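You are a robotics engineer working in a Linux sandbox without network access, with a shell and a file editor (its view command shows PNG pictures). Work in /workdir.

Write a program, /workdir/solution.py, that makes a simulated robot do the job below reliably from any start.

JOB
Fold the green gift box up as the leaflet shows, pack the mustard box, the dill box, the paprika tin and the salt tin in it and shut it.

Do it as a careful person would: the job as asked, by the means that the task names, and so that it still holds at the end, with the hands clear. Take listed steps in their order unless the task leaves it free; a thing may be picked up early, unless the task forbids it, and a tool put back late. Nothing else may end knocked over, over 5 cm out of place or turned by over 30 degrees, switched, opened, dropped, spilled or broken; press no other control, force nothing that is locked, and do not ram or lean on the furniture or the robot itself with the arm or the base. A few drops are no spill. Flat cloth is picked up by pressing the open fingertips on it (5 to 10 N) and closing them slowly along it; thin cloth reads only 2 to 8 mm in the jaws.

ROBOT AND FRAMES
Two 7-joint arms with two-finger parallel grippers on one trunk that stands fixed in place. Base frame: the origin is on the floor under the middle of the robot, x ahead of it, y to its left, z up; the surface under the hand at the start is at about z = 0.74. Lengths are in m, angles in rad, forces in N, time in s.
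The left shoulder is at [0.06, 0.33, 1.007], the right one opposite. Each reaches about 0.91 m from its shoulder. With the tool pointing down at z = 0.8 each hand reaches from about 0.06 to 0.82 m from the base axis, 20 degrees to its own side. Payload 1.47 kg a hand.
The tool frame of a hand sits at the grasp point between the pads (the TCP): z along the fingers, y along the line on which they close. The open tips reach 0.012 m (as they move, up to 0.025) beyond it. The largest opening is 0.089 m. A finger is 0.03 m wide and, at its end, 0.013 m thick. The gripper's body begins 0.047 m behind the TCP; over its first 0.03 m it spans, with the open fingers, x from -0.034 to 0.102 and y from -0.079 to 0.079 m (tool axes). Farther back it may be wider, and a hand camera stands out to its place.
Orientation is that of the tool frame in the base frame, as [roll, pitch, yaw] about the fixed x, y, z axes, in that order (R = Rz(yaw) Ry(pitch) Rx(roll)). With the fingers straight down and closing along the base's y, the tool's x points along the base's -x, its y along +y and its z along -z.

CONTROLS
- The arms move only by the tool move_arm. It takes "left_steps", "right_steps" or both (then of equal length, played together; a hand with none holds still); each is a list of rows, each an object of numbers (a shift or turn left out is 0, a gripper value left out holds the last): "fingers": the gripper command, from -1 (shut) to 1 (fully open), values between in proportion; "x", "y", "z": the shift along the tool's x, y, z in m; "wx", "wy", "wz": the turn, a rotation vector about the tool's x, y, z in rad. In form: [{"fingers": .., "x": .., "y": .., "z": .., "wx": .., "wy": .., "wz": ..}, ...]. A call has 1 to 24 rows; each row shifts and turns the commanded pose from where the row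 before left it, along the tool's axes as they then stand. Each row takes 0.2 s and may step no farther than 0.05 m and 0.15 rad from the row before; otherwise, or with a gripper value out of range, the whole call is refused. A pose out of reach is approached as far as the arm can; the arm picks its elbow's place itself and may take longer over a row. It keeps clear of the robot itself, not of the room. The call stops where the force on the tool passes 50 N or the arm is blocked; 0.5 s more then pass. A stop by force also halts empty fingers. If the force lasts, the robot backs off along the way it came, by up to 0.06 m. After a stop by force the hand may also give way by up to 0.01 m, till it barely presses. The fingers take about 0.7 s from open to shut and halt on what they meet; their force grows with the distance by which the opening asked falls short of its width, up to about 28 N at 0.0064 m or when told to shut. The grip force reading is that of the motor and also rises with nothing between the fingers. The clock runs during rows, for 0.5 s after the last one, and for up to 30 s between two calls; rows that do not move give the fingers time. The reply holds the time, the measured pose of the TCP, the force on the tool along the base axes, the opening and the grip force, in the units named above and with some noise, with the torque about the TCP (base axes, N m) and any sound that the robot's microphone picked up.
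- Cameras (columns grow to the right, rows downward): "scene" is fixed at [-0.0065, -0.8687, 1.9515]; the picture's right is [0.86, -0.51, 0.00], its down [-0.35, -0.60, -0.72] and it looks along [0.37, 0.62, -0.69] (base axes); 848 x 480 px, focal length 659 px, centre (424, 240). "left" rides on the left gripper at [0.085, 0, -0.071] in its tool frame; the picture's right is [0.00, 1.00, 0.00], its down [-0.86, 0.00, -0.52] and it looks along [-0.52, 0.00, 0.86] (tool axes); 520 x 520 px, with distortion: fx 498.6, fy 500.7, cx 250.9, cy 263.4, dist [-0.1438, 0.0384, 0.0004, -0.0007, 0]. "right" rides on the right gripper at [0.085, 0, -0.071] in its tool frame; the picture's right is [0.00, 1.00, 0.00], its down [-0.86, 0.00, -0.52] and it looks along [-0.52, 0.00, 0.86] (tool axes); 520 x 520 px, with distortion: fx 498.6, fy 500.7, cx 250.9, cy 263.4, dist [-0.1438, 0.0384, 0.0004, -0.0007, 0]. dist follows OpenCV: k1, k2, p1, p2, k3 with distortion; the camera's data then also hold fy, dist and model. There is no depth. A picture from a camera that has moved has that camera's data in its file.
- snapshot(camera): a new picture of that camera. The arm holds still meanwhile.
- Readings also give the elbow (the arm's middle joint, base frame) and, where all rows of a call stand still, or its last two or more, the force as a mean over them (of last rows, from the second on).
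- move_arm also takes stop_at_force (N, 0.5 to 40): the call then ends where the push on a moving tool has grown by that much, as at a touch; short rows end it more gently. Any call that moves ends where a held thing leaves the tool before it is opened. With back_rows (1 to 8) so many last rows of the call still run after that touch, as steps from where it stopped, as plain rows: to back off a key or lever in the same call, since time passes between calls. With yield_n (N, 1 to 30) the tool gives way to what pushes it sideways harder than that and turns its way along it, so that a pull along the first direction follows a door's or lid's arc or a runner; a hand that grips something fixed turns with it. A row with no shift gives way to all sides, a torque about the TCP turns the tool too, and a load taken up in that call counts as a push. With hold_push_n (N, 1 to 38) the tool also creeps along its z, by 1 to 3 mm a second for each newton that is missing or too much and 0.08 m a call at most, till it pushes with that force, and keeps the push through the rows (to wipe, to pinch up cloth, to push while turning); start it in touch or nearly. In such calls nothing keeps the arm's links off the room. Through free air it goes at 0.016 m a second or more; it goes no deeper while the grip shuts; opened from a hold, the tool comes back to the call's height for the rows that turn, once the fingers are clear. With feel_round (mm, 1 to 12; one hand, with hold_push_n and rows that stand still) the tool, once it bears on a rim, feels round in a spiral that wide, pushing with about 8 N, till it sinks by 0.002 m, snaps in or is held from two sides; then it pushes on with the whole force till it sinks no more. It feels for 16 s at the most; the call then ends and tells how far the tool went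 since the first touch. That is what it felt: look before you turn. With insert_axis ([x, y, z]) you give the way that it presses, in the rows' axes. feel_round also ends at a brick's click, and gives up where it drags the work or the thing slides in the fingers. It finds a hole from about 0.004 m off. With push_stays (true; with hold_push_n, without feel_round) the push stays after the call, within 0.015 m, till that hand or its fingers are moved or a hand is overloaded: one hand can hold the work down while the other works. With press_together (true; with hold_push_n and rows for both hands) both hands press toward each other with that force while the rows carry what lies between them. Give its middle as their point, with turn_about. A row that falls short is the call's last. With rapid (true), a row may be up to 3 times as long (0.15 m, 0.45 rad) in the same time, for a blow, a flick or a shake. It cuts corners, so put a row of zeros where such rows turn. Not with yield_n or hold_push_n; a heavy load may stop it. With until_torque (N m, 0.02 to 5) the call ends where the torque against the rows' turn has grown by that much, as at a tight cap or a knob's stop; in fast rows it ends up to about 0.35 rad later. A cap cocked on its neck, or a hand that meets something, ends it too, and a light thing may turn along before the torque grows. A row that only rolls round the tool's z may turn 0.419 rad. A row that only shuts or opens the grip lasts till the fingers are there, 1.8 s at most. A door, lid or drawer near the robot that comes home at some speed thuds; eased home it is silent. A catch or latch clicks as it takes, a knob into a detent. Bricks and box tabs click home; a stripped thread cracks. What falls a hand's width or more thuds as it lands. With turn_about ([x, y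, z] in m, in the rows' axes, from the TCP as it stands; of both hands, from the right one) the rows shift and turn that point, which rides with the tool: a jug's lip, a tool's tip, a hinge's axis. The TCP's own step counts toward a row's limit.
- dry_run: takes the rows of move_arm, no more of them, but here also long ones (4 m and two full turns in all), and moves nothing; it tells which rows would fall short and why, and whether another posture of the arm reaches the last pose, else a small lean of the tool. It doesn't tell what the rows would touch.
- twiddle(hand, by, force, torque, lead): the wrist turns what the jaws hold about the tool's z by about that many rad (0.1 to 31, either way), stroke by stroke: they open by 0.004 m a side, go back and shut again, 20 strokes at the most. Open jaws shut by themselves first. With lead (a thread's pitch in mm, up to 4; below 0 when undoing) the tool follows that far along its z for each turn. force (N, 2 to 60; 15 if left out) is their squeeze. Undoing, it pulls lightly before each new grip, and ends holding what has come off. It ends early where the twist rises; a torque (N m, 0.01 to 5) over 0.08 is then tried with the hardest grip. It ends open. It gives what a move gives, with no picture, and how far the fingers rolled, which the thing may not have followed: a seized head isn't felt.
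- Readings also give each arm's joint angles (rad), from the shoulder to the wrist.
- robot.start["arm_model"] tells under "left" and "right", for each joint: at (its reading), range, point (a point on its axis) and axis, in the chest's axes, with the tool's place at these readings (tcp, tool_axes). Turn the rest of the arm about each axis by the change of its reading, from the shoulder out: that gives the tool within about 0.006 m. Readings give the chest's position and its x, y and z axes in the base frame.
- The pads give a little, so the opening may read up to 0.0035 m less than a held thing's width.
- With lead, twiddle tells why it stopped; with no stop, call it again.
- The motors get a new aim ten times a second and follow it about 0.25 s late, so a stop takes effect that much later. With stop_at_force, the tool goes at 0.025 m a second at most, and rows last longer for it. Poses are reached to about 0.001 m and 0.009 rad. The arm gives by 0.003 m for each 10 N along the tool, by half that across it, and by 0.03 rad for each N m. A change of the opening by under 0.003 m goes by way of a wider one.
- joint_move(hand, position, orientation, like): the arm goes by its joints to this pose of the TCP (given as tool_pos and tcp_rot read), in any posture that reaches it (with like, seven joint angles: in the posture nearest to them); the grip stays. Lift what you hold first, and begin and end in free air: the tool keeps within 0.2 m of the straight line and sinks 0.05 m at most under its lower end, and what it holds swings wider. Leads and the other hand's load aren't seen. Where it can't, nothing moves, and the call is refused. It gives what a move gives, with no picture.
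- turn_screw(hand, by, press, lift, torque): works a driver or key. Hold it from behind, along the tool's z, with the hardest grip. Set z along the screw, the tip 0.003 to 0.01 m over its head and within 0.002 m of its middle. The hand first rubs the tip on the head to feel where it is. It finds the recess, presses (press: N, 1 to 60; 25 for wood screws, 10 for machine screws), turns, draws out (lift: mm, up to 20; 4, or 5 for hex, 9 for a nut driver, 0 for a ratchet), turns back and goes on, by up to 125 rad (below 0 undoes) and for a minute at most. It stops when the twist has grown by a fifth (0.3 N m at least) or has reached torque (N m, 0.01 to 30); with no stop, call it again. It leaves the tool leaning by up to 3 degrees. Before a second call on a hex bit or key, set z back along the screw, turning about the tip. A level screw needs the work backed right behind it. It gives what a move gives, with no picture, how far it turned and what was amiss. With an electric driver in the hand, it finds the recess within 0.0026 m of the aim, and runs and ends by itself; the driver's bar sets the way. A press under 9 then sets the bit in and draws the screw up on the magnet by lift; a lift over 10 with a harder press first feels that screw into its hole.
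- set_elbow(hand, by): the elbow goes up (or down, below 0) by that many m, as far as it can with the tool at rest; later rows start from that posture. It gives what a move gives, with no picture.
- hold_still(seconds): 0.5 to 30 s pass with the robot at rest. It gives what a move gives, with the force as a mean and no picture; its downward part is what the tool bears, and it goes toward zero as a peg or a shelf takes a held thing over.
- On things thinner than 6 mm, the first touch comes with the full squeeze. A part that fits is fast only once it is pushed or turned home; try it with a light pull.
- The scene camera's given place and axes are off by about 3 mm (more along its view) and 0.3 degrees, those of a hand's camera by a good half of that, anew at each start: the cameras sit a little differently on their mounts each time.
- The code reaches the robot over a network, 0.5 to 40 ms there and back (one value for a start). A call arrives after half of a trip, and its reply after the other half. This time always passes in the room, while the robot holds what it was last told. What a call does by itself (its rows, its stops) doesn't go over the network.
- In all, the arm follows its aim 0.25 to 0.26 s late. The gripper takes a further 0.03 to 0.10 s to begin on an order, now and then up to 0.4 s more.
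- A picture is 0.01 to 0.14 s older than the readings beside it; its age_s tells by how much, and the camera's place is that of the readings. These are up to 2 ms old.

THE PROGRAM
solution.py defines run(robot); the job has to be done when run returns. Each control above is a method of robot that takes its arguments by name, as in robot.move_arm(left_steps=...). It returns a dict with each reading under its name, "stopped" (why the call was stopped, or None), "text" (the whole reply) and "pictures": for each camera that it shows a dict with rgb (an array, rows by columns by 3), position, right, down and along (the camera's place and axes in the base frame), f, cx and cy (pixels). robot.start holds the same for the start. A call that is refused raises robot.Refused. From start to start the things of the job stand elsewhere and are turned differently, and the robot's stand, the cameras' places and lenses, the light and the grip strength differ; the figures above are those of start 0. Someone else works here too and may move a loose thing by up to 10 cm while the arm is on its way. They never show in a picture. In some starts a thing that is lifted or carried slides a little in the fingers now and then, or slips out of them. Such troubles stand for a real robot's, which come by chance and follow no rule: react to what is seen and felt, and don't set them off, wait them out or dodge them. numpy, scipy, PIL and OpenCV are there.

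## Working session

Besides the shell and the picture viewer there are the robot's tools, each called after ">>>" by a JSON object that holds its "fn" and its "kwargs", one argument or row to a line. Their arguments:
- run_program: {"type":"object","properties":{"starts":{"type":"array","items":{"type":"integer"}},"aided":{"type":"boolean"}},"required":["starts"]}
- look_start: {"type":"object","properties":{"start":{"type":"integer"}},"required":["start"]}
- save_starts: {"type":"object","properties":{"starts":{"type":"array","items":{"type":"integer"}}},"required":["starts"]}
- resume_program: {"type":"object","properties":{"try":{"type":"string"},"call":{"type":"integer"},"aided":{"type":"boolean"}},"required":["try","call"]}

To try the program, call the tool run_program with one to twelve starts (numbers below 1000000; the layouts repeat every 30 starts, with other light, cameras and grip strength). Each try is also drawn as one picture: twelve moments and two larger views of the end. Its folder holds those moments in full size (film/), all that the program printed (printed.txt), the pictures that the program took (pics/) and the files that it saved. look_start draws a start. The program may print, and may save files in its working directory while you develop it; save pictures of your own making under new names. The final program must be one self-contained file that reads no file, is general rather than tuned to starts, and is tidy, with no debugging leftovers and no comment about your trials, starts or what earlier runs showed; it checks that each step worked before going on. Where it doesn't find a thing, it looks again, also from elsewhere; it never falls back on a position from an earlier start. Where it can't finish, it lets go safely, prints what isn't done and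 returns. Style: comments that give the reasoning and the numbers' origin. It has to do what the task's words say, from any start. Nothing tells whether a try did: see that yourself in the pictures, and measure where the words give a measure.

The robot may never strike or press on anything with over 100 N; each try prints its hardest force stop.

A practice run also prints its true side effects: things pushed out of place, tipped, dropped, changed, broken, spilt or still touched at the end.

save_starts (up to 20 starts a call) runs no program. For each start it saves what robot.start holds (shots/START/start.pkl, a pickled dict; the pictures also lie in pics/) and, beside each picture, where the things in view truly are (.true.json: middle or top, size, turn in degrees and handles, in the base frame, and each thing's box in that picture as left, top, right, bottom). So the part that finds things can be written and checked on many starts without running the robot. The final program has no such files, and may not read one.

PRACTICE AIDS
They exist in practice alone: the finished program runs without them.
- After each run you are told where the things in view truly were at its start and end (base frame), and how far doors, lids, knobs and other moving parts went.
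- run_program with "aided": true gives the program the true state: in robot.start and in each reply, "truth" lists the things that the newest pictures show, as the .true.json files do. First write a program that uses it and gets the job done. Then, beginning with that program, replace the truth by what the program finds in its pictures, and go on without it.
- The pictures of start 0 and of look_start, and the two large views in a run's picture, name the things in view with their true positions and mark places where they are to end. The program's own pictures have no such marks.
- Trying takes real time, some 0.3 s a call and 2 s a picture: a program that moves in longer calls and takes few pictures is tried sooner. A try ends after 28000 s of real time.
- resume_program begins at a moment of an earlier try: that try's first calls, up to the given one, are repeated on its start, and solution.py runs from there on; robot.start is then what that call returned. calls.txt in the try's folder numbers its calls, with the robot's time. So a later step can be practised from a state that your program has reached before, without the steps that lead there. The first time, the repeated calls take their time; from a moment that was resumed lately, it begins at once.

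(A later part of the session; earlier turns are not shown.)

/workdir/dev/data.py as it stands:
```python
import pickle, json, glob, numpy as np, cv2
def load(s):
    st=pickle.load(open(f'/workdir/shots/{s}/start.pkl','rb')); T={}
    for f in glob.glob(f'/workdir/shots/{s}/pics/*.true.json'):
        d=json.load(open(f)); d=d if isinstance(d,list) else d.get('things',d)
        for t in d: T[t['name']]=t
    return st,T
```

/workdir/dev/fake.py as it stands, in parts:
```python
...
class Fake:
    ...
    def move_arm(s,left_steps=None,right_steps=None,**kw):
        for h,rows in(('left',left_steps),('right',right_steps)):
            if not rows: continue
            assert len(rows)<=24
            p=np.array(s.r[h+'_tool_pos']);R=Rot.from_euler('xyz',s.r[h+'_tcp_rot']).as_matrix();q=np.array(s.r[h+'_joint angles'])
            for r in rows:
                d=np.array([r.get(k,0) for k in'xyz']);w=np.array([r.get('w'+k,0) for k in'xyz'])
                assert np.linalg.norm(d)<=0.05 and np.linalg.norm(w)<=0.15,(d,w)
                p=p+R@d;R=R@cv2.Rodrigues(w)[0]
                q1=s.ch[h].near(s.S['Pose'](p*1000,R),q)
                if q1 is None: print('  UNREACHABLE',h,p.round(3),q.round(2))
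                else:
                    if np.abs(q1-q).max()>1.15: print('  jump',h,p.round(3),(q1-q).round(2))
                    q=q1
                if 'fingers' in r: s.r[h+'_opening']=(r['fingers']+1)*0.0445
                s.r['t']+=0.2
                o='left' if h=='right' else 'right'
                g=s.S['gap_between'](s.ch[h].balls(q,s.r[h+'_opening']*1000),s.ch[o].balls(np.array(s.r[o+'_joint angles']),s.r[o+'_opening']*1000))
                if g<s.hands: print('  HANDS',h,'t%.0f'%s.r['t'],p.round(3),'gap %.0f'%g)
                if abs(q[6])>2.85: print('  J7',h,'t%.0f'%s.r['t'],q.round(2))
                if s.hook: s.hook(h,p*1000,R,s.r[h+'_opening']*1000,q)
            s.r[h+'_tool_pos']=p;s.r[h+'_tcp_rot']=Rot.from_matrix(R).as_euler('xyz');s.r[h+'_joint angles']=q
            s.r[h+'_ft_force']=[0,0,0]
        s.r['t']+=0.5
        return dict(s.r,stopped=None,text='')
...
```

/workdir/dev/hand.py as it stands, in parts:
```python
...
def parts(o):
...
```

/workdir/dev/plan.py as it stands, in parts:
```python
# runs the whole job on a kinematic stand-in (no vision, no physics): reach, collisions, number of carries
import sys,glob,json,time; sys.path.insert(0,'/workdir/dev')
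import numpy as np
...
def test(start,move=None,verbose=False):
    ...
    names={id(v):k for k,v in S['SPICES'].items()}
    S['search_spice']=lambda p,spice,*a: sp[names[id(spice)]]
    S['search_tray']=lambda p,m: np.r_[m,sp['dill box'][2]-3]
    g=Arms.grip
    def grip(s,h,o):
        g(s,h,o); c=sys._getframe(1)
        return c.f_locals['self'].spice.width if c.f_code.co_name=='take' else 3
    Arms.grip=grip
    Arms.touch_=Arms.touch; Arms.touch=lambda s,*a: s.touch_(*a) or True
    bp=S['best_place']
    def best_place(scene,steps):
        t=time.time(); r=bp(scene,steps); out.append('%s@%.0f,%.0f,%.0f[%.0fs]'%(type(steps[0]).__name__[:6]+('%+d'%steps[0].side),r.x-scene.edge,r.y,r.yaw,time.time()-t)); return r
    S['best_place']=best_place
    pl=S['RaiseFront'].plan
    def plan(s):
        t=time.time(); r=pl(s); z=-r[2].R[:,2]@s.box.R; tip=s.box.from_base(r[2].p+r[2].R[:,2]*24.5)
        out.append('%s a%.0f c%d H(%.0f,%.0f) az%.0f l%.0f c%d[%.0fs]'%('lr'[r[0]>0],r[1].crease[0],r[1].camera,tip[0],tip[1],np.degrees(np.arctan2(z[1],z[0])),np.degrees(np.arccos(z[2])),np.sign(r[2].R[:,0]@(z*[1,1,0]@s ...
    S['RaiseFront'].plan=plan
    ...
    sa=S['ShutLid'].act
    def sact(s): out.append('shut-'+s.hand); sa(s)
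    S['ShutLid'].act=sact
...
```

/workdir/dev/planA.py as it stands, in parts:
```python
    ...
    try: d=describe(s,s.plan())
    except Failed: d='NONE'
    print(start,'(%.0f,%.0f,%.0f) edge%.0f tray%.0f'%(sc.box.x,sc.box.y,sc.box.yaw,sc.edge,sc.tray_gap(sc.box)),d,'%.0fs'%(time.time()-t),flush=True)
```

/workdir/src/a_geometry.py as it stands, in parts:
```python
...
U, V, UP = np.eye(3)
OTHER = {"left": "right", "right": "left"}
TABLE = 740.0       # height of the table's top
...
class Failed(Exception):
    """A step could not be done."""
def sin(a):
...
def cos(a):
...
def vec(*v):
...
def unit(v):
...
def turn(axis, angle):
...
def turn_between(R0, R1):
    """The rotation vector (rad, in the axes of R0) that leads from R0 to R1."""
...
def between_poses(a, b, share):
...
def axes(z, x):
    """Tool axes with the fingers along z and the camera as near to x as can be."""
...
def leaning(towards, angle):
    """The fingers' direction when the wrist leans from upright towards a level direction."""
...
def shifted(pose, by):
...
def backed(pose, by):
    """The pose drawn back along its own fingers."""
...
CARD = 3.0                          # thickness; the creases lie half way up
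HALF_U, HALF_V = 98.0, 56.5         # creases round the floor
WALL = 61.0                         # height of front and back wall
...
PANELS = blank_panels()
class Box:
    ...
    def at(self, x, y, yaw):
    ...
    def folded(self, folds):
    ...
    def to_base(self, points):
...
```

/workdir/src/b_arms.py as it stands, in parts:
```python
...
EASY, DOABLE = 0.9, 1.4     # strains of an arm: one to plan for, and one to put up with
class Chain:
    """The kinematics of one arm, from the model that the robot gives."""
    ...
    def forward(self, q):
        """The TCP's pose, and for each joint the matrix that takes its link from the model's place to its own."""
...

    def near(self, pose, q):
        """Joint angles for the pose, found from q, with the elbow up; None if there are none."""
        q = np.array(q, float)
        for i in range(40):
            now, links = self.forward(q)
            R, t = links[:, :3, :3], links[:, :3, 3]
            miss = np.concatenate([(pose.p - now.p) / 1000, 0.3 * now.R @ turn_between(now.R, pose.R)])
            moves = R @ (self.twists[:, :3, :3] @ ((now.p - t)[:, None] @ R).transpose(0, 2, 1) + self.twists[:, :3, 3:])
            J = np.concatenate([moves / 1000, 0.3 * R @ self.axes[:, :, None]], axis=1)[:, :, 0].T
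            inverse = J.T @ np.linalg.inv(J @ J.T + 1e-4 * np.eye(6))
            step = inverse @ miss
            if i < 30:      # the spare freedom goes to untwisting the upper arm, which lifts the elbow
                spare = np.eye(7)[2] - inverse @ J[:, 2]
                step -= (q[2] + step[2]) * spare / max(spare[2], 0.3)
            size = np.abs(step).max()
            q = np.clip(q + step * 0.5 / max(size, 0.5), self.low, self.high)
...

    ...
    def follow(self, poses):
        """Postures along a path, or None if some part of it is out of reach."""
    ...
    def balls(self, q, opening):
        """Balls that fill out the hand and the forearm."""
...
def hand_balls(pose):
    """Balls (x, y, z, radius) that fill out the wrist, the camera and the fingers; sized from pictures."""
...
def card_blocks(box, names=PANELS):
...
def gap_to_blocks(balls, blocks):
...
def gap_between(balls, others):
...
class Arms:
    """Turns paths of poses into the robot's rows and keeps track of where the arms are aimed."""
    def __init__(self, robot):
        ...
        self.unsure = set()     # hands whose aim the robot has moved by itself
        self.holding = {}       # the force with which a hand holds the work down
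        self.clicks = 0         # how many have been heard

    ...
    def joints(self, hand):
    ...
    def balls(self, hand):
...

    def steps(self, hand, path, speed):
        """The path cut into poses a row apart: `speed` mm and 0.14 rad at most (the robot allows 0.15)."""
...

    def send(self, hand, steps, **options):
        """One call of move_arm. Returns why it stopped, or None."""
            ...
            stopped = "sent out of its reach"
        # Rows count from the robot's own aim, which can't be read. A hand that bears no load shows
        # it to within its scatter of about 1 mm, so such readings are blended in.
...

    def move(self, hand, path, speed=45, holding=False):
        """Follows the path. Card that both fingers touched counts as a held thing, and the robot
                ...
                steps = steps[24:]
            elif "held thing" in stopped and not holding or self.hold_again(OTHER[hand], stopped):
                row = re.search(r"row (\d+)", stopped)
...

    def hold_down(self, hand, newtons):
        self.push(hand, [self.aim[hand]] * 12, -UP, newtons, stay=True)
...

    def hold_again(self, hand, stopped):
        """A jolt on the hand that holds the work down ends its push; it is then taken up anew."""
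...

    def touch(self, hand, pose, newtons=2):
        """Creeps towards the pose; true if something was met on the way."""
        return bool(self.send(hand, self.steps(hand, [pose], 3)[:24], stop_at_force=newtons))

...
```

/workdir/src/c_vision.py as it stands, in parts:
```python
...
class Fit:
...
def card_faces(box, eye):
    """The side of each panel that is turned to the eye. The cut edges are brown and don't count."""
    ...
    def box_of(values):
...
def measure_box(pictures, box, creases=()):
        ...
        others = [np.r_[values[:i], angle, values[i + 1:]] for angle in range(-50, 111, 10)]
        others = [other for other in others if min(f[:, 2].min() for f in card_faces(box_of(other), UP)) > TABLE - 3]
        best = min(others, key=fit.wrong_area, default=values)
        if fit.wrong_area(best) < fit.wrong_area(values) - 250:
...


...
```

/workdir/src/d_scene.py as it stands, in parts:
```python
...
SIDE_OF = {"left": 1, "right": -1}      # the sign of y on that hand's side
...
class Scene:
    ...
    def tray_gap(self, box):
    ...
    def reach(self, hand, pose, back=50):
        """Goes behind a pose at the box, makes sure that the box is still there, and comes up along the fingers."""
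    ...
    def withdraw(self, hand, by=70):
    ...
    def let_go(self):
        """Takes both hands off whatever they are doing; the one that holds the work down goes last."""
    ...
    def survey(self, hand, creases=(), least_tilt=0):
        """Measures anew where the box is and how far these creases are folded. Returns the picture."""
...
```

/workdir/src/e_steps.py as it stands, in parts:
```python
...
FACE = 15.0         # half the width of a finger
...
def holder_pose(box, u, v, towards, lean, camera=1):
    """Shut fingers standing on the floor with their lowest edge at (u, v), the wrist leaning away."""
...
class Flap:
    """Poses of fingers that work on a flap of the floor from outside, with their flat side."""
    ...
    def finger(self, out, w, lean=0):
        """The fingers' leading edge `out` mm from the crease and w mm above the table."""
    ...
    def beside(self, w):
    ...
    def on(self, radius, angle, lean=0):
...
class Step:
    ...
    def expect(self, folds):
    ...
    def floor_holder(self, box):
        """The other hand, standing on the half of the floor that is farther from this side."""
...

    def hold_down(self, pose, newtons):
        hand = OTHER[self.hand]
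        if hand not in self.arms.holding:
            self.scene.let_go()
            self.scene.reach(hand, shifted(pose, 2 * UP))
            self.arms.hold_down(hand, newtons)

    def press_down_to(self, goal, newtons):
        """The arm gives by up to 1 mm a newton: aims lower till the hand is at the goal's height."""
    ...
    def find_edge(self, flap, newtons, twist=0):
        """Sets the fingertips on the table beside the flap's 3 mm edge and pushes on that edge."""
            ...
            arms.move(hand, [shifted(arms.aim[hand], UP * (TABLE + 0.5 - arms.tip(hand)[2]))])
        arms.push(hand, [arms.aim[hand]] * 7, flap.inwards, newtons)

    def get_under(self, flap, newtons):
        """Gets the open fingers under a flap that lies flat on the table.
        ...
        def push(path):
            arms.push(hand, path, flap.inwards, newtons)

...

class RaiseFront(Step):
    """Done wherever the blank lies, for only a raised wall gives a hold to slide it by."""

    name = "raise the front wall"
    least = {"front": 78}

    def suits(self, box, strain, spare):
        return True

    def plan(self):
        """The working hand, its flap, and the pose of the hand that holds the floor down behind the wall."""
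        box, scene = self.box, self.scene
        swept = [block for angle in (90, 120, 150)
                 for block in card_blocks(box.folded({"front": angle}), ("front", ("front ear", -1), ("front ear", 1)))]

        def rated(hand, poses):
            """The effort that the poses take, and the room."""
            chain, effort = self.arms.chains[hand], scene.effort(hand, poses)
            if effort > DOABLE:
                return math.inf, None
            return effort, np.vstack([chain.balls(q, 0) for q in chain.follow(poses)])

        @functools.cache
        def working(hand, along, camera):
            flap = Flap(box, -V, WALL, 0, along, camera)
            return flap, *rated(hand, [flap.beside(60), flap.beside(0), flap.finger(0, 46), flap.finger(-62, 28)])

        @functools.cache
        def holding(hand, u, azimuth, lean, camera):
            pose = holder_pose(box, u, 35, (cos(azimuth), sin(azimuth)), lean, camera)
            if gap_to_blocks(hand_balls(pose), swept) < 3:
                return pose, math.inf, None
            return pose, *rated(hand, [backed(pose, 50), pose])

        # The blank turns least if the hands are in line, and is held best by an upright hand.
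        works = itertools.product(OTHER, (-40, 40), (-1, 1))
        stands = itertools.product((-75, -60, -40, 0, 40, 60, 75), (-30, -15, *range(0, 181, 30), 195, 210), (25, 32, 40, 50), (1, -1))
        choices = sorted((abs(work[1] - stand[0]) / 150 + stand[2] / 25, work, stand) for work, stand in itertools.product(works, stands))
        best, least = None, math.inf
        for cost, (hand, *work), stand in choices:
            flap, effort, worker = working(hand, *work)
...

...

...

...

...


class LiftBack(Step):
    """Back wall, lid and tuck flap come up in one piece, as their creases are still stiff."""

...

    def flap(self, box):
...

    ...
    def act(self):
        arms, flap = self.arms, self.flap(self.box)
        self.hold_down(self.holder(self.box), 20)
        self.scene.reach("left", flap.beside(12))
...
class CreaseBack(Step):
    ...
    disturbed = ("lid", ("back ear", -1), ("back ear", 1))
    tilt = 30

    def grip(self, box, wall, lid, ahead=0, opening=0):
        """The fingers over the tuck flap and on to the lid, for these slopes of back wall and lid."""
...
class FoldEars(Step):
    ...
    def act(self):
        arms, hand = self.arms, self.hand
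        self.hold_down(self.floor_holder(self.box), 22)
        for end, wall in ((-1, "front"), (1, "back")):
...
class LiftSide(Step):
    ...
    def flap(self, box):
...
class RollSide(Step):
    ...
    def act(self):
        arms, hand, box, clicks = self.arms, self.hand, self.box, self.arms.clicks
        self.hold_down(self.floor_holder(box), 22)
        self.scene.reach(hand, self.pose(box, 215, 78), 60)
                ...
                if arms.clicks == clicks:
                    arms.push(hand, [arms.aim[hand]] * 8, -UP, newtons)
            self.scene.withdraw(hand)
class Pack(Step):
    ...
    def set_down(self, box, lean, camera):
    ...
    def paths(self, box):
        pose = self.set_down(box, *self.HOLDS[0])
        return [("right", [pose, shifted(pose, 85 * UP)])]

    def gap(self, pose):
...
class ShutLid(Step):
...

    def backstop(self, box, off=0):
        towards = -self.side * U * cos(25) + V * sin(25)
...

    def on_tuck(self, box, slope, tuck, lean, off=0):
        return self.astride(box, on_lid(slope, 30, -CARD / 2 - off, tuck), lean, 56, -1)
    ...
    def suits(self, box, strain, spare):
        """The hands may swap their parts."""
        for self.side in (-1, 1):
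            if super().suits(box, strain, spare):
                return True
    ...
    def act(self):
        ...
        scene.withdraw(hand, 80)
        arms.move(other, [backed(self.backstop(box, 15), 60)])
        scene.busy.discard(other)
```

```bash
cd /workdir; cat > dev/comp.py <<'EOF'
import sys,pickle,glob; import numpy as np
S={}
for f in sorted(glob.glob('/workdir/src/[a-b]_*.py')): exec(open(f).read(),S)
globals().update(S); np.set_printoptions(precision=2,suppress=True,linewidth=150)
rows=[]
for s in (4,13):
    out,model,cp,ca=pickle.load(open(f'/workdir/runs/030_start{s}/c.pkl','rb'))
    for k,(h,p,R,r) in enumerate(out):
        ch=Chain(model[h],cp,ca); q=np.array(r[h+'_joint angles']); now,links=ch.forward(q)
        pos=1000*np.array(r[h+'_tool_pos']); Rm=Rotation.from_euler('xyz',r[h+'_tcp_rot']).as_matrix()
        e=np.r_[pos-p, R@turn_between(R,Rm)*1000]
        F=np.array(r.get(h+'_mean force',r[h+'_ft_force'])); T=np.array(r[h+'_wrist_torque'])
        ax=links[:,:3,:3]@ch.axes[:,:,None]; ax=ax[:,:,0]; pts=(links[:,:3,:3]@ch.points[:,:,None])[:,:,0]+links[:,:3,3]
        J=np.vstack([np.cross(ax,now.p-pts).T/1000,ax.T])
        if k%7==0: e0=e
        elif k%7<6: rows.append((e-e0,np.r_[F,T],J))
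        if k<7 or 21<=k<28: print(h,p.round(),e-e0,F,T)
A=[];b=[]
for e,W,J in rows:
    tau=J.T@W; A.append((J*tau)[:3]*1000); b.append(e[:3]); A.append((J*tau)[3:]*1000*0.15); b.append(e[3:]*0.15)
A=np.vstack(A);b=np.concatenate(b)
from scipy.optimize import nnls
c,res=nnls(A,b); print('c rad/Nm',c*1000,'rms',res/np.sqrt(len(b)),'of',b.std()); print(1/np.maximum(c,1e-9))
for e,W,J in rows[::6]: print(e[:3],((J*c)@J.T@W*1000)[:3],W[:3]); 
print((rows[0][2]*c@rows[0][2].T)[:3,:3]*1000); print((rows[5][2]*c@rows[5][2].T)[:3,:3]*1000)
EOF
python dev/comp.py
```

```text
left [500. 400. 772.] [0. 0. 0. 0. 0. 0.] [ 0.18  0.12 -0.09] [-0.02 -0.01  0.02]
left [497. 400. 758.] [ 1.   1.3  6.9  1.  -0.   0. ] [-3.19  0.45 12.57] [ 0.01  0.21 -0.03]
left [494. 400. 746.] [ 4.    1.3  18.9   3.18 -2.01  1.01] [-8.2  -0.88 37.07] [0.01 0.65 0.01]
left [489. 400. 746.] [ 8.9   1.2  18.9   7.17 -7.01  1.03] [-1.   -0.62 33.48] [-0.04  0.52  0.02]
left [494. 404. 746.] [ 4.1 -2.7 18.9 -0.   0.  -1. ] [-9.59 -6.77 37.93] [-0.15  0.54  0.07]
left [494. 396. 746.] [ 4.1   5.1  18.9   9.19 -0.02  1.01] [-8.54  4.75 35.19] [ 0.07  0.5  -0.2 ]
left [500. 400. 772.] [-0.3   0.2   0.2   3.19  3.99  1.  ] [-0.15 -0.24  0.19] [0.   0.01 0.04]
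left [501. 410. 773.] [0. 0. 0. 0. 0. 0.] [ 0.03 -0.15  0.08] [0.   0.02 0.03]
left [498. 410. 759.] [ 0.2  -0.4   5.8   7.   -2.01  0.  ] [-3.72 -2.04 13.55] [-0.09  0.14  0.02]
left [495. 410. 747.] [ 3.1  -0.4  17.6   4.99 -5.01  0.  ] [-7.76 -3.95 36.44] [-0.2   0.37  0.07]
left [490. 410. 747.] [  8.    -0.4   17.6    6.98 -11.01   0.02] [-0.57 -5.19 35.1 ] [-0.21  0.37  0.07]
left [495. 414. 747.] [ 3.2  -4.1  17.5  -2.01 -2.99 -2.01] [-9.55 -8.83 39.94] [-0.32  0.41  0.15]
left [495. 406. 747.] [ 3.1   3.5  17.6  11.99 -5.02 -0.98] [-9.6   1.07 38.4 ] [-0.09  0.41 -0.11]
left [501. 410. 773.] [-0.7  -1.5   0.    9.   -0.01  2.  ] [-0.13 -0.07  0.38] [ 0.   -0.02  0.  ]
right [ 500. -430.  771.] [0. 0. 0. 0. 0. 0.] [ 0.   -0.06 -0.21] [ 0.01 -0.02  0.01]
right [ 497. -430.  757.] [ 1.3  -0.1   6.9   2.01 -1.99 -0.  ] [-4.37  0.88 15.71] [0.05 0.18 0.01]
right [ 494. -430.  745.] [ 4.3  -0.2  18.9   4.19 -1.99  0.  ] [-10.23   4.74  42.14] [0.12 0.58 0.02]
right [ 489. -430.  745.] [ 9.2  -0.1  18.9   2.03 -8.99 -0.  ] [-0.28  3.22 37.59] [ 0.04  0.56 -0.05]
right [ 494. -426.  745.] [ 4.3  -4.2  18.9   2.01 -2.99 -3.  ] [-8.03 -2.3  39.24] [-0.06  0.58  0.15]
right [ 494. -434.  745.] [ 4.4   3.5  18.9  14.19 -1.97 -2.99] [-9.99  9.84 42.91] [ 0.16  0.55 -0.15]
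right [ 500. -430.  771.] [-0.4   0.2   0.1   7.19  0.02 -1.  ] [ 0.05 -0.19 -0.09] [0.01 0.02 0.  ]
right [ 500. -440.  773.] [0. 0. 0. 0. 0. 0.] [ 0.    0.29 -0.08] [ 0.    0.01 -0.01]
right [ 497. -440.  759.] [ 1.    0.1   6.7   5.   -2.01  0.01] [-4.66  2.53 15.96] [ 0.11  0.16 -0.04]
right [ 494. -440.  747.] [ 3.9  -0.1  18.5   8.   -5.    2.02] [-8.76  5.76 40.65] [ 0.22  0.4  -0.02]
right [ 489. -440.  747.] [  8.8    0.    18.5    5.   -12.     2.03] [-0.06  4.82 35.95] [ 0.17  0.36 -0.06]
right [ 494. -436.  747.] [ 3.9  -3.9  18.5   2.   -7.    2.01] [-8.69  1.57 40.84] [0.1  0.42 0.03]
right [ 494. -444.  747.] [ 4.    3.8  18.4  16.   -5.01  2.04] [-10.39   9.94  42.61] [ 0.34  0.44 -0.14]
right [ 500. -440.  773.] [ 0.2 -0.3 -0.1  0.   0.   0. ] [-0.08 -0.16 -0.11] [-0.01 -0.02  0.01]
c rad/Nm [ 0.84  2.11  1.67  0.    0.    4.04 47.09] rms 2.057084875077923 of 6.511568947348254
[1.20e+03 4.74e+02 5.98e+02 1.00e+09 1.00e+09 2.48e+02 2.12e+01]
[1.  1.3 6.9] [2.23 0.7  4.21] [-3.19  0.45 12.57]
[ 3.8 -1.  18.6] [ 6.83 -0.22 19.08] [-8.69 -0.5  27.47]
[ 9.7 -0.1 18.7] [ 9.18  0.02 16.51] [ 2.36  2.69 23.3 ]
[ 3.2 -4.1 17.5] [ 5.11 -5.59 13.67] [-9.55 -8.83 39.94]
[ 3.7  4.4 19. ] [ 6.7   2.96 19.34] [-7.59  3.87 27.05]
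[ 1.3 -0.1  6.9] [ 1.96 -0.15  3.62] [-4.37  0.88 15.71]
[ 5.2  0.4 18.5] [ 6.67 -0.87 18.5 ] [-7.23  2.63 26.16]
[ 9.3  0.7 19.7] [11.52  0.52 20.93] [ 5.46 -1.27 21.44]
[ 3.9 -3.9 18.5] [ 5.76  0.61 13.88] [-8.69  1.57 40.84]
[ 4.1  3.4 18.5] [ 5.24  4.6  19.24] [-9.53  6.31 26.52]
[[ 0.37 -0.03  0.3 ]
 [-0.03  0.57  0.03]
 [ 0.3   0.03  0.43]]
[[0.37 0.01 0.4 ]
 [0.01 0.97 0.01]
 [0.4  0.01 0.85]]
```

```bash
cd /workdir && cat >> dev/comp.py <<'EOF'
print('----')
for i in range(0,len(rows),5):
    E=np.array([r[0][:3] for r in rows[i:i+5]]); F=np.array([r[1][:3] for r in rows[i:i+5]])
    J=rows[i][2]; t=J[:3,0]; reach=np.linalg.norm(t); t=t/reach; r=np.cross(t,UP); r*=np.sign(r[0]); B=np.array([r,np.cross(UP,r),UP])
    K=np.linalg.lstsq(E@B.T,F@B.T,rcond=None)[0].T; C=np.linalg.inv((K+K.T)/2); print('reach %.2f'%reach,'C rr %.2f tt %.2f zz %.2f rz %.2f tz %.2f'%(C[0,0],C[1,1],C[2,2],C[0,2],C[1,2]))
for extra in (0,1):
    A=[];b=[]
    for e,W,J in rows:
        Jp=J[:3]; tau=Jp.T@W[:3]; A.append(np.c_[(Jp*tau)*1000, extra*W[:3]]); b.append(e[:3])
    A=np.vstack(A);b=np.concatenate(b); c,res=nnls(A,b); print(c[:7]*1000,c[7],'rms',res/np.sqrt(len(b)))
A=np.array([np.c_[(J[:3]@J[:3].T@W[:3])*1000,W[:3]] for e,W,J in rows]).reshape(-1,2); c,res=nnls(A,b); print(c[0]*1000,c[1],res/np.sqrt(len(b)))
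EOF
python dev/comp.py | sed -n '/----/,$p'
```

```text
----
reach 0.44 C rr 0.75 tt 0.71 zz 0.58 rz 0.27 tz 0.04
reach 0.63 C rr 0.73 tt 1.07 zz 0.80 rz 0.35 tz 0.02
reach 0.57 C rr 0.69 tt 0.84 zz 0.78 rz 0.41 tz -0.00
reach 0.45 C rr 0.74 tt 0.75 zz 0.52 rz 0.25 tz 0.05
reach 0.63 C rr 0.56 tt 1.11 zz 0.79 rz 0.30 tz 0.04
reach 0.57 C rr 0.65 tt 1.14 zz 0.69 rz 0.30 tz -0.05
reach 0.45 C rr 0.62 tt 0.68 zz 0.52 rz 0.24 tz -0.04
reach 0.65 C rr 0.64 tt 1.39 zz 0.83 rz 0.32 tz -0.14
reach 0.66 C rr 0.47 tt 0.96 zz 0.85 rz 0.32 tz -0.03
reach 0.45 C rr 0.66 tt 0.97 zz 0.53 rz 0.29 tz -0.03
reach 0.65 C rr 0.53 tt 1.21 zz 0.80 rz 0.30 tz 0.02
reach 0.65 C rr 0.53 tt 1.32 zz 0.85 rz 0.34 tz 0.03
[8.32e-01 2.11e+00 1.62e+00 0.00e+00 0.00e+00 3.78e+00 1.88e+30] 0.0 rms 2.421423356588574
[0.54 0.87 1.48 1.21 0.   0.26 0.  ] 0.27634152376285254 rms 0.7381087111868513
1.0037620226458386 0.26024997774026015 0.8476806825088685
```

```bash
cd /workdir && mkdir -p dev/src_029 && cp src/*.py dev/src_029/ && python - <<'EOF'
def sub(path, old, new, count=1):
    s = open(path).read()
    assert s.count(old) >= 1, (path, old)
    assert count != 1 or s.count(old) == 1, (path, old, s.count(old))
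    open(path, 'w').write(s.replace(old, new))
open('/workdir/dev/ed.py','w').write('''def sub(name, old, new, count=1):
    import glob
    path = glob.glob('/workdir/src/%s_*.py' % name)[0]
    s = open(path).read()
    assert s.count(old) == count, (path, old[:60], s.count(old))
    open(path, 'w').write(s.replace(old, new))
def between(name, first, last, new):
    """replaces from `first` up to (not including) `last`"""
    import glob
    path = glob.glob('/workdir/src/%s_*.py' % name)[0]
    s = open(path).read()
    assert s.count(first) == 1, (first, s.count(first))
    i = s.index(first); j = s.index(last, i + 1) if last else len(s)
    open(path, 'w').write(s[:i] + new + s[j:])
''')
EOF
python - <<'EOF'
import sys; sys.path.insert(0,'/workdir/dev')
from ed import *
between('b','    def near(self, pose, q):','            inverse = J.T','''    def jacobian(self, q):
        """The TCP's pose, and how fast it shifts (in m) and turns as each joint turns."""
        pose, links = self.forward(q)
        R, t = links[:, :3, :3], links[:, :3, 3]
        shifts = R @ (self.twists[:, :3, :3] @ ((pose.p - t)[:, None] @ R).transpose(0, 2, 1) + self.twists[:, :3, 3:])
        return pose, shifts[:, :, 0].T / 1000, (R @ self.axes[:, :, None])[:, :, 0].T

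    def near(self, pose, q):
        """Joint angles for the pose, found from q, with the elbow up; None if there are none."""
        q = np.array(q, float)
        for i in range(40):
            now, shifts, turns = self.jacobian(q)
            miss = np.concatenate([(pose.p - now.p) / 1000, 0.3 * now.R @ turn_between(now.R, pose.R)])
            J = np.vstack([shifts, 0.3 * turns])
''')
sub('b','''    def steps(self, hand, path, speed):''','''    def give(self, hand):
        """The matrix of how far the hand gives, in mm for each newton: each joint by 1 mrad for a N m, and
        0.26 mm on top of that (fitted to pushes on a table). It does not give straight along the force."""
        shifts = self.chains[hand].jacobian(self.joints(hand))[1]
        return shifts @ shifts.T + 0.26 * np.eye(3)

    def steps(self, hand, path, speed):''')
between('b','        # Rows count from the robot','    def move(self','''        # Rows count from the robot's own aim, which can't be read. The pose shows it to about 1 mm,
        # and less well under a load, so a reading is only blended in unless the robot has moved the aim.
        force = self.force(hand)
        loaded = np.linalg.norm(force) > 1.5
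        share = 1.0 if stopped or fell_short or hand in self.unsure else 0.0 if loaded else 0.4
        self.aim[hand] = between_poses(last, shifted(self.pose(hand), -loaded * self.give(hand) @ force), share)
        if not loaded:
            self.unsure.discard(hand)
        # A jolt on either hand ends the push of the one that holds the work down; it is then taken up anew.
        other = OTHER[hand]
        if other in self.holding and self.force(other)[2] < -0.5 * self.holding[other][2]:
            self.aim[other] = self.pose(other)
            self.hold_down(other, self.holding[other])
        return stopped

''')
sub('b','''"held thing" in stopped and not holding or self.hold_again(OTHER[hand], stopped):''','''"held thing" in stopped and not holding or f"({OTHER[hand]} hand)" in stopped:''')
between('b','    def hold_down(self, hand, newtons):','    def touch(self','''    def hold_down(self, hand, force):
        self.push(hand, [self.aim[hand]] * 12, force, push_stays=True)
        self.holding[hand] = force

    def push(self, hand, path, force, in_touch=True, **options):
        """Follows a short path while pushing with a steady force.

        In touch, the aim has to creep the way that the arm gives, or the force would come out askew."""
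        axis = unit(self.give(hand) @ force if in_touch else force)
        steps = self.steps(hand, path, 45)
        self.unsure.add(hand)
        stopped = self.send(hand, steps, hold_push_n=float(force @ axis), insert_axis=(self.aim[hand].R.T @ axis).tolist(), **options)
        if not stopped:
            self.aim[hand] = self.aim[hand]._replace(R=steps[-1].R)

''')
sub('b','self.steps(hand, [pose], 3)[:24]','self.steps(hand, [pose], 2)[:24]')
sub('b','# the force with which a hand holds','# the force (a vector) with which a hand holds')

# vision
sub('c','''        others = [other for other in others if min(f[:, 2].min() for f in card_faces(box_of(other), UP)) > TABLE - 3]
''','''        panel = list(PANELS).index(creases[i - 3])
        others = [other for other in others if card_faces(box_of(other), UP)[panel][:, 2].min() > TABLE - 3]
''')

# steps
sub('e','''    def hold_down(self, pose, newtons):
        hand = OTHER[self.hand]
        if hand not in self.arms.holding:
            self.scene.let_go()
            self.scene.reach(hand, shifted(pose, 2 * UP))
            self.arms.hold_down(hand, newtons)
''','''    def hold_down(self, pose, force):
        hand = OTHER[self.hand]
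        if hand not in self.arms.holding:
            self.scene.let_go()
            self.scene.reach(hand, shifted(pose, 2 * UP))
            self.arms.hold_down(hand, force)
''')
sub('e','''        arms.push(hand, [arms.aim[hand]] * 7, flap.inwards, newtons)

    def get_under''','''        arms.push(hand, [arms.aim[hand]] * 7, 3 * flap.inwards, in_touch=False)
        arms.push(hand, [arms.aim[hand]] * 5, newtons * flap.inwards)

    def get_under''')
sub('e','arms.push(hand, path, flap.inwards, newtons)','arms.push(hand, path, newtons * flap.inwards)')
sub('e','self.hold_down(self.holder(self.box), 20)','self.hold_down(self.holder(self.box), -22 * UP)')
sub('e','self.hold_down(self.floor_holder(self.box), 22)','self.hold_down(self.floor_holder(self.box), -22 * UP)',2)
sub('e','self.hold_down(self.floor_holder(box), 22)','self.hold_down(self.floor_holder(box), -22 * UP)')
sub('e','arms.push(hand, [arms.aim[hand]] * 8, -UP, newtons)','arms.push(hand, [arms.aim[hand]] * 8, -newtons * UP)')
between('e','class RaiseFront(Step):','class LiftBack(Step):','''class RaiseFront(Step):
    """Done wherever the blank lies, for only a raised wall gives a good hold to slide it by."""

    name = "raise the front wall"
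    least = {"front": 78}
    disturbed = (("front ear", -1), ("front ear", 1))

    def suits(self, box, strain, spare):
        return True

    def plan(self):
        """The working hand's side, its flap while it lifts the wall and while it creases it, and the pose
        of the hand that holds the floor down behind the wall; or None.

        While the wall is lifted the hands are in line, or the blank would turn. For creasing they need more room."""
        box, scene = self.box, self.scene
        swept = [block for angle in (90, 120, 150) for block in card_blocks(box.folded({"front": angle}), ("front", *self.disturbed))]

        def rated(hand, poses):
            """The effort that the poses take, and the room."""
            chain, effort = self.arms.chains[hand], scene.effort(hand, poses)
            if effort > DOABLE:
                return math.inf, None
            return effort, np.vstack([chain.balls(q, 0) for q in chain.follow(poses)])

        @functools.cache
        def working(hand, lift_u, crease_u, camera):
            lift, crease = (Flap(box, -V, WALL, 0, u, camera) for u in (lift_u, crease_u))
            return lift, crease, *rated(hand, [lift.beside(60), lift.beside(0), lift.on(46, 100), crease.finger(-62, 28)])

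        @functools.cache
        def holding(hand, u, azimuth, lean, camera):
            pose = holder_pose(box, u, 35, (cos(azimuth), sin(azimuth)), lean, camera)
            if gap_to_blocks(hand_balls(pose), swept) < 3:
                return pose, math.inf, None
            return pose, *rated(hand, [backed(pose, 50), pose])

        azimuths = (-30, -15, *range(0, 181, 30), 195, 210)
        stands = itertools.product((-75, -60, -40, 40, 60, 75), azimuths, (25, 32, 40, 50), (1, -1))
        best, least = None, math.inf
        for stand, hand, aside, camera in itertools.product(sorted(stands, key=lambda stand: stand[2]), OTHER, (-40, 40), (-1, 1)):
            lift, crease, effort, worker = working(hand, np.clip(stand[0], -45, 45), aside, camera)
            cost = effort + stand[2] / 25 + abs(stand[0] - aside) / 200
            if cost < least:
                pose, effort, holder = holding(OTHER[hand], *stand)
                uncrossed = SIDE_OF[hand] * (crease.finger(0, 0).p - backed(pose, 250).p)[1] > -40
                if cost + effort < least and uncrossed and gap_between(worker, holder) > 10:
                    best, least = (-SIDE_OF[hand], lift, crease, pose), cost + effort
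        return best

    def drag_nearer(self):
        """Presses the open fingers on the blank and drags it towards the spot that both hands reach best."""
        scene, arms, box = self.scene, self.arms, self.box
        towards = unit((scene.edge + 110 - box.x, 100 - box.y, 0))
        ways = [length * turn(UP, angle) @ towards for length in (80, 50, 25) for angle in (0, -40, 40)]
        ways = [way for way in ways if box.x + way[0] > scene.edge + 70
                and scene.tray_gap(box.at(box.x + way[0], box.y + way[1], box.yaw)) > 20]
        poses = [box.pose((0, 20, CARD + 2), -UP, x, 70) for x in (U, V, -U, -V)]
        effort, hand, pose, way = min(((scene.effort(hand, [pose, shifted(pose, way)]), hand, pose, way)
                                       for way in ways[:1] for hand in OTHER for pose in poses),
                                      key=lambda choice: choice[0], default=[math.inf] * 4)
        if effort == math.inf:
            raise Failed("the hands cannot both get at the blank")
        scene.reach(hand, pose)
        arms.push(hand, [arms.aim[hand]] * 6, -12 * UP)
        arms.push(hand, [shifted(arms.aim[hand], way * k / 12) for k in range(1, 13)], -12 * UP)
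        scene.box = box.at(box.x + way[0], box.y + way[1], box.yaw)
        scene.withdraw(hand)
        scene.survey(hand)

    def lift_edge(self, flap, angles, newtons):
        """Takes the edge along its arc by friction, pushing it towards the crease all the while."""
        arms, hand = self.arms, self.hand

        def spoke(a):
            return flap.length * (UP * sin(a) - flap.inwards * cos(a))

        for a0, a1 in zip(angles, angles[1:]):
            path = [shifted(arms.aim[hand], spoke(a) - spoke(a0)) for a in np.linspace(a0, a1, 5)[1:]]
            arms.push(hand, path, -newtons * unit(spoke((a0 + a1) / 2)))
            if arms.force(hand) @ flap.inwards > -0.3 * newtons:
                raise Failed("the front wall's edge has slipped off the fingers")

    def act(self):
        self.scene.let_go()
        for _ in range(4):
            if plan := self.plan():
                break
            self.drag_nearer()
        else:
            raise Failed("the blank does not let itself be dragged into reach")
        self.side, flap, crease, holder = plan
        arms, hand, angle = self.arms, self.hand, self.box.folds.get("front", 0)
        # The table's friction (0.45) alone would barely bear the push on the edge, so the holder pulls against it.
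        self.hold_down(holder, -30 * UP - 6 * flap.inwards)
        self.scene.reach(hand, flap.beside(12))
        if angle < 6:
            # The first stroke leaves the edge 8 mm up, so that the second can begin from below it.
            self.find_edge(flap, 13)
            self.lift_edge(flap, (0, 12, 28), 13)
            arms.move(hand, [flap.finger(WALL + 3, 24)], 10)
        if angle < 30:
            arms.move(hand, [flap.finger(WALL + 4, 2.5)], 10)
            arms.push(hand, [arms.aim[hand]] * 5, 3 * flap.inwards, in_touch=False)
            arms.push(hand, [arms.aim[hand]] * 3, 9 * flap.inwards)
            self.lift_edge(flap, max(angle, 8) + vec(6, 22, 38), 9)
        arms.move(hand, [flap.finger(25, 36), flap.finger(0, 44), flap.on(46, 100), crease.on(48, 120), crease.on(50, 135)], 8)
        # Beyond 135 degrees the ears bear on the side flaps and have to bend: the tips press on the top edge.
        arms.move(hand, [crease.finger(-52, 38), crease.finger(-62, 28)], 6)
        self.press_down_to(crease.finger(-62, 33), 22)
        arms.move(hand, [crease.finger(-62, 50), crease.finger(-56, 70), crease.finger(-30, 110)], 12)
        self.expect({"front": 87, **dict.fromkeys(self.disturbed, -16)})
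        self.scene.busy.discard(hand)
        self.scene.let_go()


''')
between('e','    def backstop(self, box, off=0):','    def on_tuck','''    along = 0       # both hands work this far to the right of the middle, where that is easier to reach

    def backstop(self, box, off=0):
        towards = U * cos(25) + V * sin(25)
        return box.pose((self.along, HALF_V + 2 + off, 40), leaning(towards, 45), np.cross(UP, towards), 0, (-FACE, 0))

    def astride(self, box, point, lean, opening, finger):
        """The fingers close along v and lean to the front; the edge of the front (-1) or back (1) pad is at the point."""
        across = V * cos(lean) + UP * sin(lean)
        return box.pose(point + self.along * U - finger * across * opening / 2, leaning(-V, lean), -U, opening)

''')
sub('e','''        """The hands may swap their parts."""
        for self.side in (-1, 1):
''','''        for self.along in (0, 30, 55):
''')
sub('e','''    tilt = 30

    along = 0 ''','''    tilt = 30
    along = 0 ''')
EOF
python - <<'EOF'
import re
for p in ('/workdir/dev/plan.py','/workdir/dev/planA.py'):
    s=open(p).read()
    s=s.replace("r[2]","r[3]").replace("a%.0f c%d H","a%.0f>%.0f c%d H").replace("r[1].crease[0],","r[1].crease[0],r[2].crease[0],")
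    s=s.replace("r=pl(s); z=","r=pl(s)\n        if r is None: out.append('drag'); return r\n        z=")
    s=s.replace("except Failed: d='NONE'","except TypeError: d='NONE'")
    s=s.replace("out.append('shut-'+s.hand)","out.append('shut%d'%s.along)")
    s=s.replace("    Arms.touch_=","    le=S['RaiseFront'].lift_edge\n    def lift(s,*a):\n        fo=Arms.force; Arms.force=lambda s_,h: -20*a[0].inwards*(sys._getframe(1).f_code.co_name=='lift_edge'); le(s,*a); Arms.force=fo\n    S['RaiseFront'].lift_edge=lift\n    Arms.touch_=")
    open(p,'w').write(s)
p='/workdir/dev/fake.py'; s=open(p).read()
s=s.replace("s.r[h+'_ft_force']=[0,0,0]","s.r[h+'_ft_force']=[0,0,0.]\n            if kw.get('push_stays'): s.r[h+'_ft_force']=[0,0,kw['hold_push_n']]")
open(p,'w').write(s)
EOF
export OMP_NUM_THREADS=1; (python dev/planA.py $(seq 0 14) > /tmp/a1.txt &  python dev/planA.py $(seq 15 29) > /tmp/a2.txt; wait); cat /tmp/a1.txt /tmp/a2.txt
```

```text
0 (528,245,-97) edge372 tray117 l a45>40 c1 H(65,29) az30 l40 c1 10s
1 (494,258,-70) edge386 tray130 r a-40>40 c-1 H(-34,24) az120 l32 c1 12s
2 (598,139,-125) edge432 tray6 l a45>40 c1 H(65,29) az30 l40 c1 10s
3 (586,224,-137) edge380 tray138 l a45>-40 c-1 H(53,23) az60 l25 c1 6s
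4 (563,-50,47) edge386 tray95 r a45>-40 c-1 H(48,28) az30 l25 c1 9s
5 (560,92,-77) edge434 tray74 l a45>-40 c-1 H(48,28) az30 l25 c1 12s
6 (594,296,-31) edge440 tray249 NONE 2s
7 (575,325,-86) edge442 tray33 l a45>-40 c1 H(64,35) az-0 l40 c1 3s
8 (590,110,-118) edge434 tray37 l a45>40 c1 H(65,29) az30 l40 c1 12s
9 (558,166,-75) edge430 tray39 r a-45>40 c-1 H(-68,23) az120 l25 c1 11s
10 (600,210,-94) edge480 tray38 l a45>-40 c1 H(64,35) az0 l40 c1 4s
11 (505,208,-135) edge382 tray142 l a45>-40 c-1 H(60,21) az90 l25 c1 10s
12 (547,198,-80) edge378 tray32 r a-45>40 c-1 H(-63,28) az150 l25 c1 8s
13 (576,347,-111) edge384 tray173 l a45>40 c1 H(65,29) az30 l40 c1 2s
14 (569,252,-98) edge428 tray74 l a45>40 c1 H(65,29) az30 l40 c1 3s
15 (548,232,-103) edge436 tray63 l a45>40 c1 H(65,29) az30 l40 c1 10s
16 (526,138,35) edge374 tray45 r a45>-40 c-1 H(48,28) az30 l25 c1 15s
17 (551,143,-107) edge438 tray112 l a45>40 c1 H(65,29) az30 l40 c1 15s
18 (587,82,-92) edge484 tray178 r a-45>40 c-1 H(-63,28) az150 l25 c1 13s
19 (498,256,-104) edge384 tray169 l a45>40 c1 H(65,29) az30 l40 c1 10s
20 (603,130,-89) edge434 tray59 r a-45>40 c-1 H(-63,28) az150 l25 c1 10s
21 (582,114,-74) edge428 tray115 r a-45>-40 c1 H(-65,29) az150 l40 c1 12s
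22 (540,170,-72) edge446 tray49 r a-45>40 c-1 H(-53,23) az120 l25 c1 14s
23 (554,260,-86) edge430 tray122 l a45>-40 c1 H(64,35) az0 l40 c1 3s
24 (534,258,-84) edge376 tray154 l a45>-40 c1 H(64,35) az0 l40 c1 9s
25 (598,339,-68) edge488 tray94 NONE 2s
26 (537,115,45) edge382 tray41 l a-45>40 c-1 H(-69,24) az120 l32 c1 14s
27 (559,319,-82) edge434 tray60 l a45>-40 c1 H(64,35) az-0 l40 c1 3s
28 (493,157,-104) edge386 tray144 r a-45>-40 c1 H(-65,29) az150 l40 c1 14s
29 (598,102,-66) edge478 tray21 r a-45>-40 c1 H(-65,29) az150 l40 c1 9s
```

```bash
cd /workdir && export OMP_NUM_THREADS=1; (python dev/plan.py 6 10 0 7 > /tmp/a1.txt 2>&1 &  python dev/plan.py 25 4 29 2 > /tmp/a2.txt 2>&1; wait); cat /tmp/a1.txt /tmp/a2.txt | grep -v J7 | cut -c1-420 | awk '/HANDS|UNREACH/{n[$1 $2]++; if(n[$1 $2]>3) next} {print}'
```

```text
Traceback (most recent call last):
  File "/workdir/dev/plan.py", line 61, in <module>
    for a in sys.argv[1:]: test(int(a))
                           ~~~~^^^^^^^^
  File "/workdir/dev/plan.py", line 58, in test
    t=time.time(); S['run'](f)
                   ~~~~~~~~^^^
  File "/workdir/src/f_job.py", line 90, in run
    scene.find_blank()
    ~~~~~~~~~~~~~~~~^^
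  File "/workdir/src/d_scene.py", line 132, in find_blank
    pictures = [self.look_at("left", middle, turns=(110, -110)), self.look_at("left", middle), self.look_at("right", middle)]
                ~~~~~~~~~~~~^^^^^^^^^^^^^^^^^^^^^^^^^^^^^^^^^^^
  File "/workdir/src/d_scene.py", line 110, in look_at
    self.go(hand, pose)
    ~~~~~~~^^^^^^^^^^^^
  File "/workdir/src/d_scene.py", line 71, in go
    self.park(OTHER[hand])
    ~~~~~~~~~^^^^^^^^^^^^^
  File "/workdir/src/d_scene.py", line 67, in park
    self.arms.travel(hand, pose, self.blocks())
    ~~~~~~~~~~~~~~~~^^^^^^^^^^^^^^^^^^^^^^^^^^^
  File "/workdir/src/b_arms.py", line 295, in travel
    self.move(hand, thinned(self.aim[hand], path + [goal]), holding=holding)
    ~~~~~~~~~^^^^^^^^^^^^^^^^^^^^^^^^^^^^^^^^^^^^^^^^^^^^^^^^^^^^^^^^^^^^^^^
  File "/workdir/src/b_arms.py", line 214, in move
    stopped = self.send(hand, steps[:24])
  File "/workdir/src/b_arms.py", line 199, in send
    self.aim[hand] = between_poses(last, shifted(self.pose(hand), -loaded * self.give(hand) @ force), share)
                                                                  ^^^^^^^
TypeError: The numpy boolean negative, the `-` operator, is not supported, use the `~` operator or the logical_not function instead.
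Traceback (most recent call last):
  File "/workdir/dev/plan.py", line 61, in <module>
    for a in sys.argv[1:]: test(int(a))
                           ~~~~^^^^^^^^
  File "/workdir/dev/plan.py", line 58, in test
    t=time.time(); S['run'](f)
                   ~~~~~~~~^^^
  File "/workdir/src/f_job.py", line 90, in run
    scene.find_blank()
    ~~~~~~~~~~~~~~~~^^
  File "/workdir/src/d_scene.py", line 132, in find_blank
    pictures = [self.look_at("left", middle, turns=(110, -110)), self.look_at("left", middle), self.look_at("right", middle)]
                ~~~~~~~~~~~~^^^^^^^^^^^^^^^^^^^^^^^^^^^^^^^^^^^
  File "/workdir/src/d_scene.py", line 110, in look_at
    self.go(hand, pose)
    ~~~~~~~^^^^^^^^^^^^
  File "/workdir/src/d_scene.py", line 71, in go
    self.park(OTHER[hand])
    ~~~~~~~~~^^^^^^^^^^^^^
  File "/workdir/src/d_scene.py", line 67, in park
    self.arms.travel(hand, pose, self.blocks())
    ~~~~~~~~~~~~~~~~^^^^^^^^^^^^^^^^^^^^^^^^^^^
  File "/workdir/src/b_arms.py", line 295, in travel
    self.move(hand, thinned(self.aim[hand], path + [goal]), holding=holding)
    ~~~~~~~~~^^^^^^^^^^^^^^^^^^^^^^^^^^^^^^^^^^^^^^^^^^^^^^^^^^^^^^^^^^^^^^^
  File "/workdir/src/b_arms.py", line 214, in move
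    stopped = self.send(hand, steps[:24])
  File "/workdir/src/b_arms.py", line 199, in send
    self.aim[hand] = between_poses(last, shifted(self.pose(hand), -loaded * self.give(hand) @ force), share)
                                                                  ^^^^^^^
TypeError: The numpy boolean negative, the `-` operator, is not supported, use the `~` operator or the logical_not function instead.
```

```bash
cd /workdir && python - <<'EOF'
import sys; sys.path.insert(0,'/workdir/dev')
from ed import *
sub('b','shifted(self.pose(hand), -loaded * self.give(hand) @ force)','shifted(self.pose(hand), -self.give(hand) @ force * loaded)')
EOF
cat > dev/pl.sh <<'EOF'
#!/bin/bash
# pl.sh STARTS... : kinematic dry run, two at a time
cd /workdir; export OMP_NUM_THREADS=1
echo "$@" | tr ' ' '\n' | xargs -P2 -I{} sh -c 'python dev/plan.py {} > /tmp/plan_{}.txt 2>&1'
for s in "$@"; do grep -v J7 /tmp/plan_$s.txt | tail -${TAIL:-400} | cut -c1-420 | awk '/HANDS|UNREACH|jump/{n[$1 $2]++; if(n[$1 $2]>2) next} {print}' | tail -7; done
EOF
chmod +x dev/pl.sh; dev/pl.sh 6 25 10 4 0 29 7 2
```

```text
6 t654 cpu47 drag drag r a-45>-40 c1 H(-65,29) az150 l40 c1[13s] LiftBa-1@95,140,0[9s] FoldEa-1@95,160,-90[0s] m0/g6 d0/g6 p18/g24 s0/g18 shut0 
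25 t73 cpu15 drag drag drag !!the hands cannot both get at the blank drag !!the hands cannot both get at the blank drag !!the hands cannot both get at the blank drag !!the hands cannot both get at the blank Stopped, as the hands cannot both get at the blank. Not done: raise the front wall, lift t
  UNREACHABLE right [0.687 0.022 0.84 ] [ 0.31  1.25  0.    0.65  0.79  1.42 -0.32]
10 t645 cpu38 l a45>-40 c1 H(64,35) az0 l40 c1[4s] LiftBa-1@95,140,-0[5s] FoldEa-1@75,200,-90[4s] LiftSi+1@75,180,-105[4s] m0/g6 d18/g8 p18/g6 s0/g7 BendLi+1@95,100,-90[0s] shut30 
4 t647 cpu51 r a45>-40 c-1 H(48,28) az30 l25 c1[9s] LiftBa-1@95,140,0[13s] FoldEa-1@95,300,-90[7s] m18/g7 Pack+1@95,140,-90[0s] d0/g6 p0/g20 s0/g11 shut0 
0 t641 cpu42 l a45>40 c1 H(65,29) az30 l40 c1[7s] LiftBa-1@95,140,0[11s] FoldEa-1@95,340,-90[6s] Pack+1@95,140,-90[0s] m18/g7 d0/g5 p0/g6 s0/g10 shut0 
  UNREACHABLE right [ 0.709 -0.092  0.922] [ 0.16  1.41  0.    0.1   0.66  1.73 -0.11]
  UNREACHABLE right [ 0.706 -0.122  0.942] [ 0.16  1.41  0.    0.1   0.66  1.73 -0.11]
29 t625 cpu44 r a-45>-40 c1 H(-65,29) az150 l40 c1[13s] LiftBa-1@95,140,-0[8s] FoldEa-1@95,100,-90[1s] m18/g8 d0/g6 p0/g12 s0/g7 shut30 
  jump left [0.47  0.28  1.028] [-1.18  0.25  0.99 -0.01  0.38 -0.07 -0.23]
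  UNREACHABLE right [ 0.697 -0.01   0.923] [ 0.3   1.42  0.    0.1   0.66  1.63 -0.02]
  UNREACHABLE right [ 0.698 -0.046  0.943] [ 0.3   1.42  0.    0.1   0.66  1.63 -0.02]
7 t624 cpu32 l a45>-40 c1 H(64,35) az-0 l40 c1[3s] LiftBa-1@95,180,-0[5s] FoldEa-1@75,280,-90[3s] m18/g7 Pack+1@95,200,-90[0s] d-12/g4 p18/g7 s18/g14 shut30 
2 t615 cpu34 l a45>40 c1 H(65,29) az30 l40 c1[10s] LiftBa-1@95,140,-0[9s] FoldEa-1@75,240,-90[1s] m-12/g7 d18/g8 p18/g10 s0/g6 shut30 
```

```bash
cd /workdir && python - <<'EOF'
import sys; sys.path.insert(0,'/workdir/dev')
from ed import *
between('e','    def drag_nearer(self):','        scene.reach(hand, pose)','''    def drag_nearer(self):
        """Presses the open fingers on the blank and drags it to where the farther shoulder is nearest."""
        scene, arms, box = self.scene, self.arms, self.box
        places = (box.at(box.x + x, box.y + y, box.yaw) for x, y in itertools.product(range(-90, 91, 10), repeat=2))
        places = sorted(places, key=lambda place: max(np.linalg.norm(place.origin - chain.shoulder) for chain in arms.chains.values()))
        goal = next((place for place in places if place.x > scene.edge + 70 and scene.tray_gap(place) > 15), box)
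        way = goal.origin - box.origin
        poses = [box.pose((0, 20, CARD + 2), -UP, x, 70) for x in (U, V, -U, -V)]
        effort, hand, pose = min(((scene.effort(hand, [pose, shifted(pose, way)]), hand, pose) for hand in OTHER for pose in poses),
                                 key=lambda choice: choice[0])
        if effort == math.inf or goal is box:
            raise Failed("the hands cannot both get at the blank")
''')
sub('e','''        scene.box = box.at(box.x + way[0], box.y + way[1], box.yaw)
''','''        scene.box = goal
''')
sub('e','''        for self.along in (0, 30, 55):
            if super().suits(box, strain, spare):
                return True
        return False
''','''        for most, self.along in itertools.product(sorted({EASY, strain}), (0, 30, 55)):
            if super().suits(box, most, spare):
                return True
        return False
''')
sub('e','arms.move(other, [backed(self.backstop(box, 15), 60)])','arms.move(other, [self.backstop(box, 8), backed(self.backstop(box, 8), 50)])')
sub('e','''        pose = self.set_down(box, *self.HOLDS[0])
        return [("right", [pose, shifted(pose, 85 * UP)])]
''','''        pose = self.set_down(box, *self.HOLDS[0])
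        return [("right", [pose, shifted(pose, 85 * UP), self.grip(box.to_base((-60, 0, 90)), box.yaw + 90, 18, 46)])]
''')
EOF
dev/pl.sh 25 29 7 4
```

```text
25 t260 cpu62 drag drag drag drag !!the blank does not let itself be dragged into reach drag drag drag drag !!the blank does not let itself be dragged into reach drag drag drag drag !!the blank does not let itself be dragged into reach drag drag drag drag !!the blank does not let itself be dragged into reach Stopped, as the blank does not let itself be dragged into reach. Not done: raise the front
29 t625 cpu41 r a-45>-40 c1 H(-65,29) az150 l40 c1[12s] LiftBa-1@95,140,-0[7s] FoldEa-1@95,100,-90[1s] m18/g8 d0/g6 p0/g12 s0/g7 shut55 
  jump left [0.47  0.28  1.028] [-1.18  0.25  0.99 -0.01  0.38 -0.07 -0.23]
7 t621 cpu30 l a45>-40 c1 H(64,35) az-0 l40 c1[2s] LiftBa-1@95,180,-0[4s] FoldEa-1@75,280,-90[3s] Pack+1@95,200,-90[0s] m18/g7 d-12/g4 p18/g7 s18/g14 shut55 
4 t654 cpu41 r a45>-40 c-1 H(48,28) az30 l25 c1[9s] LiftBa-1@95,140,0[9s] FoldEa-1@95,300,-90[6s] Pack+1@95,140,-90[0s] m0/g5 d0/g6 p0/g20 s0/g11 shut0 
```

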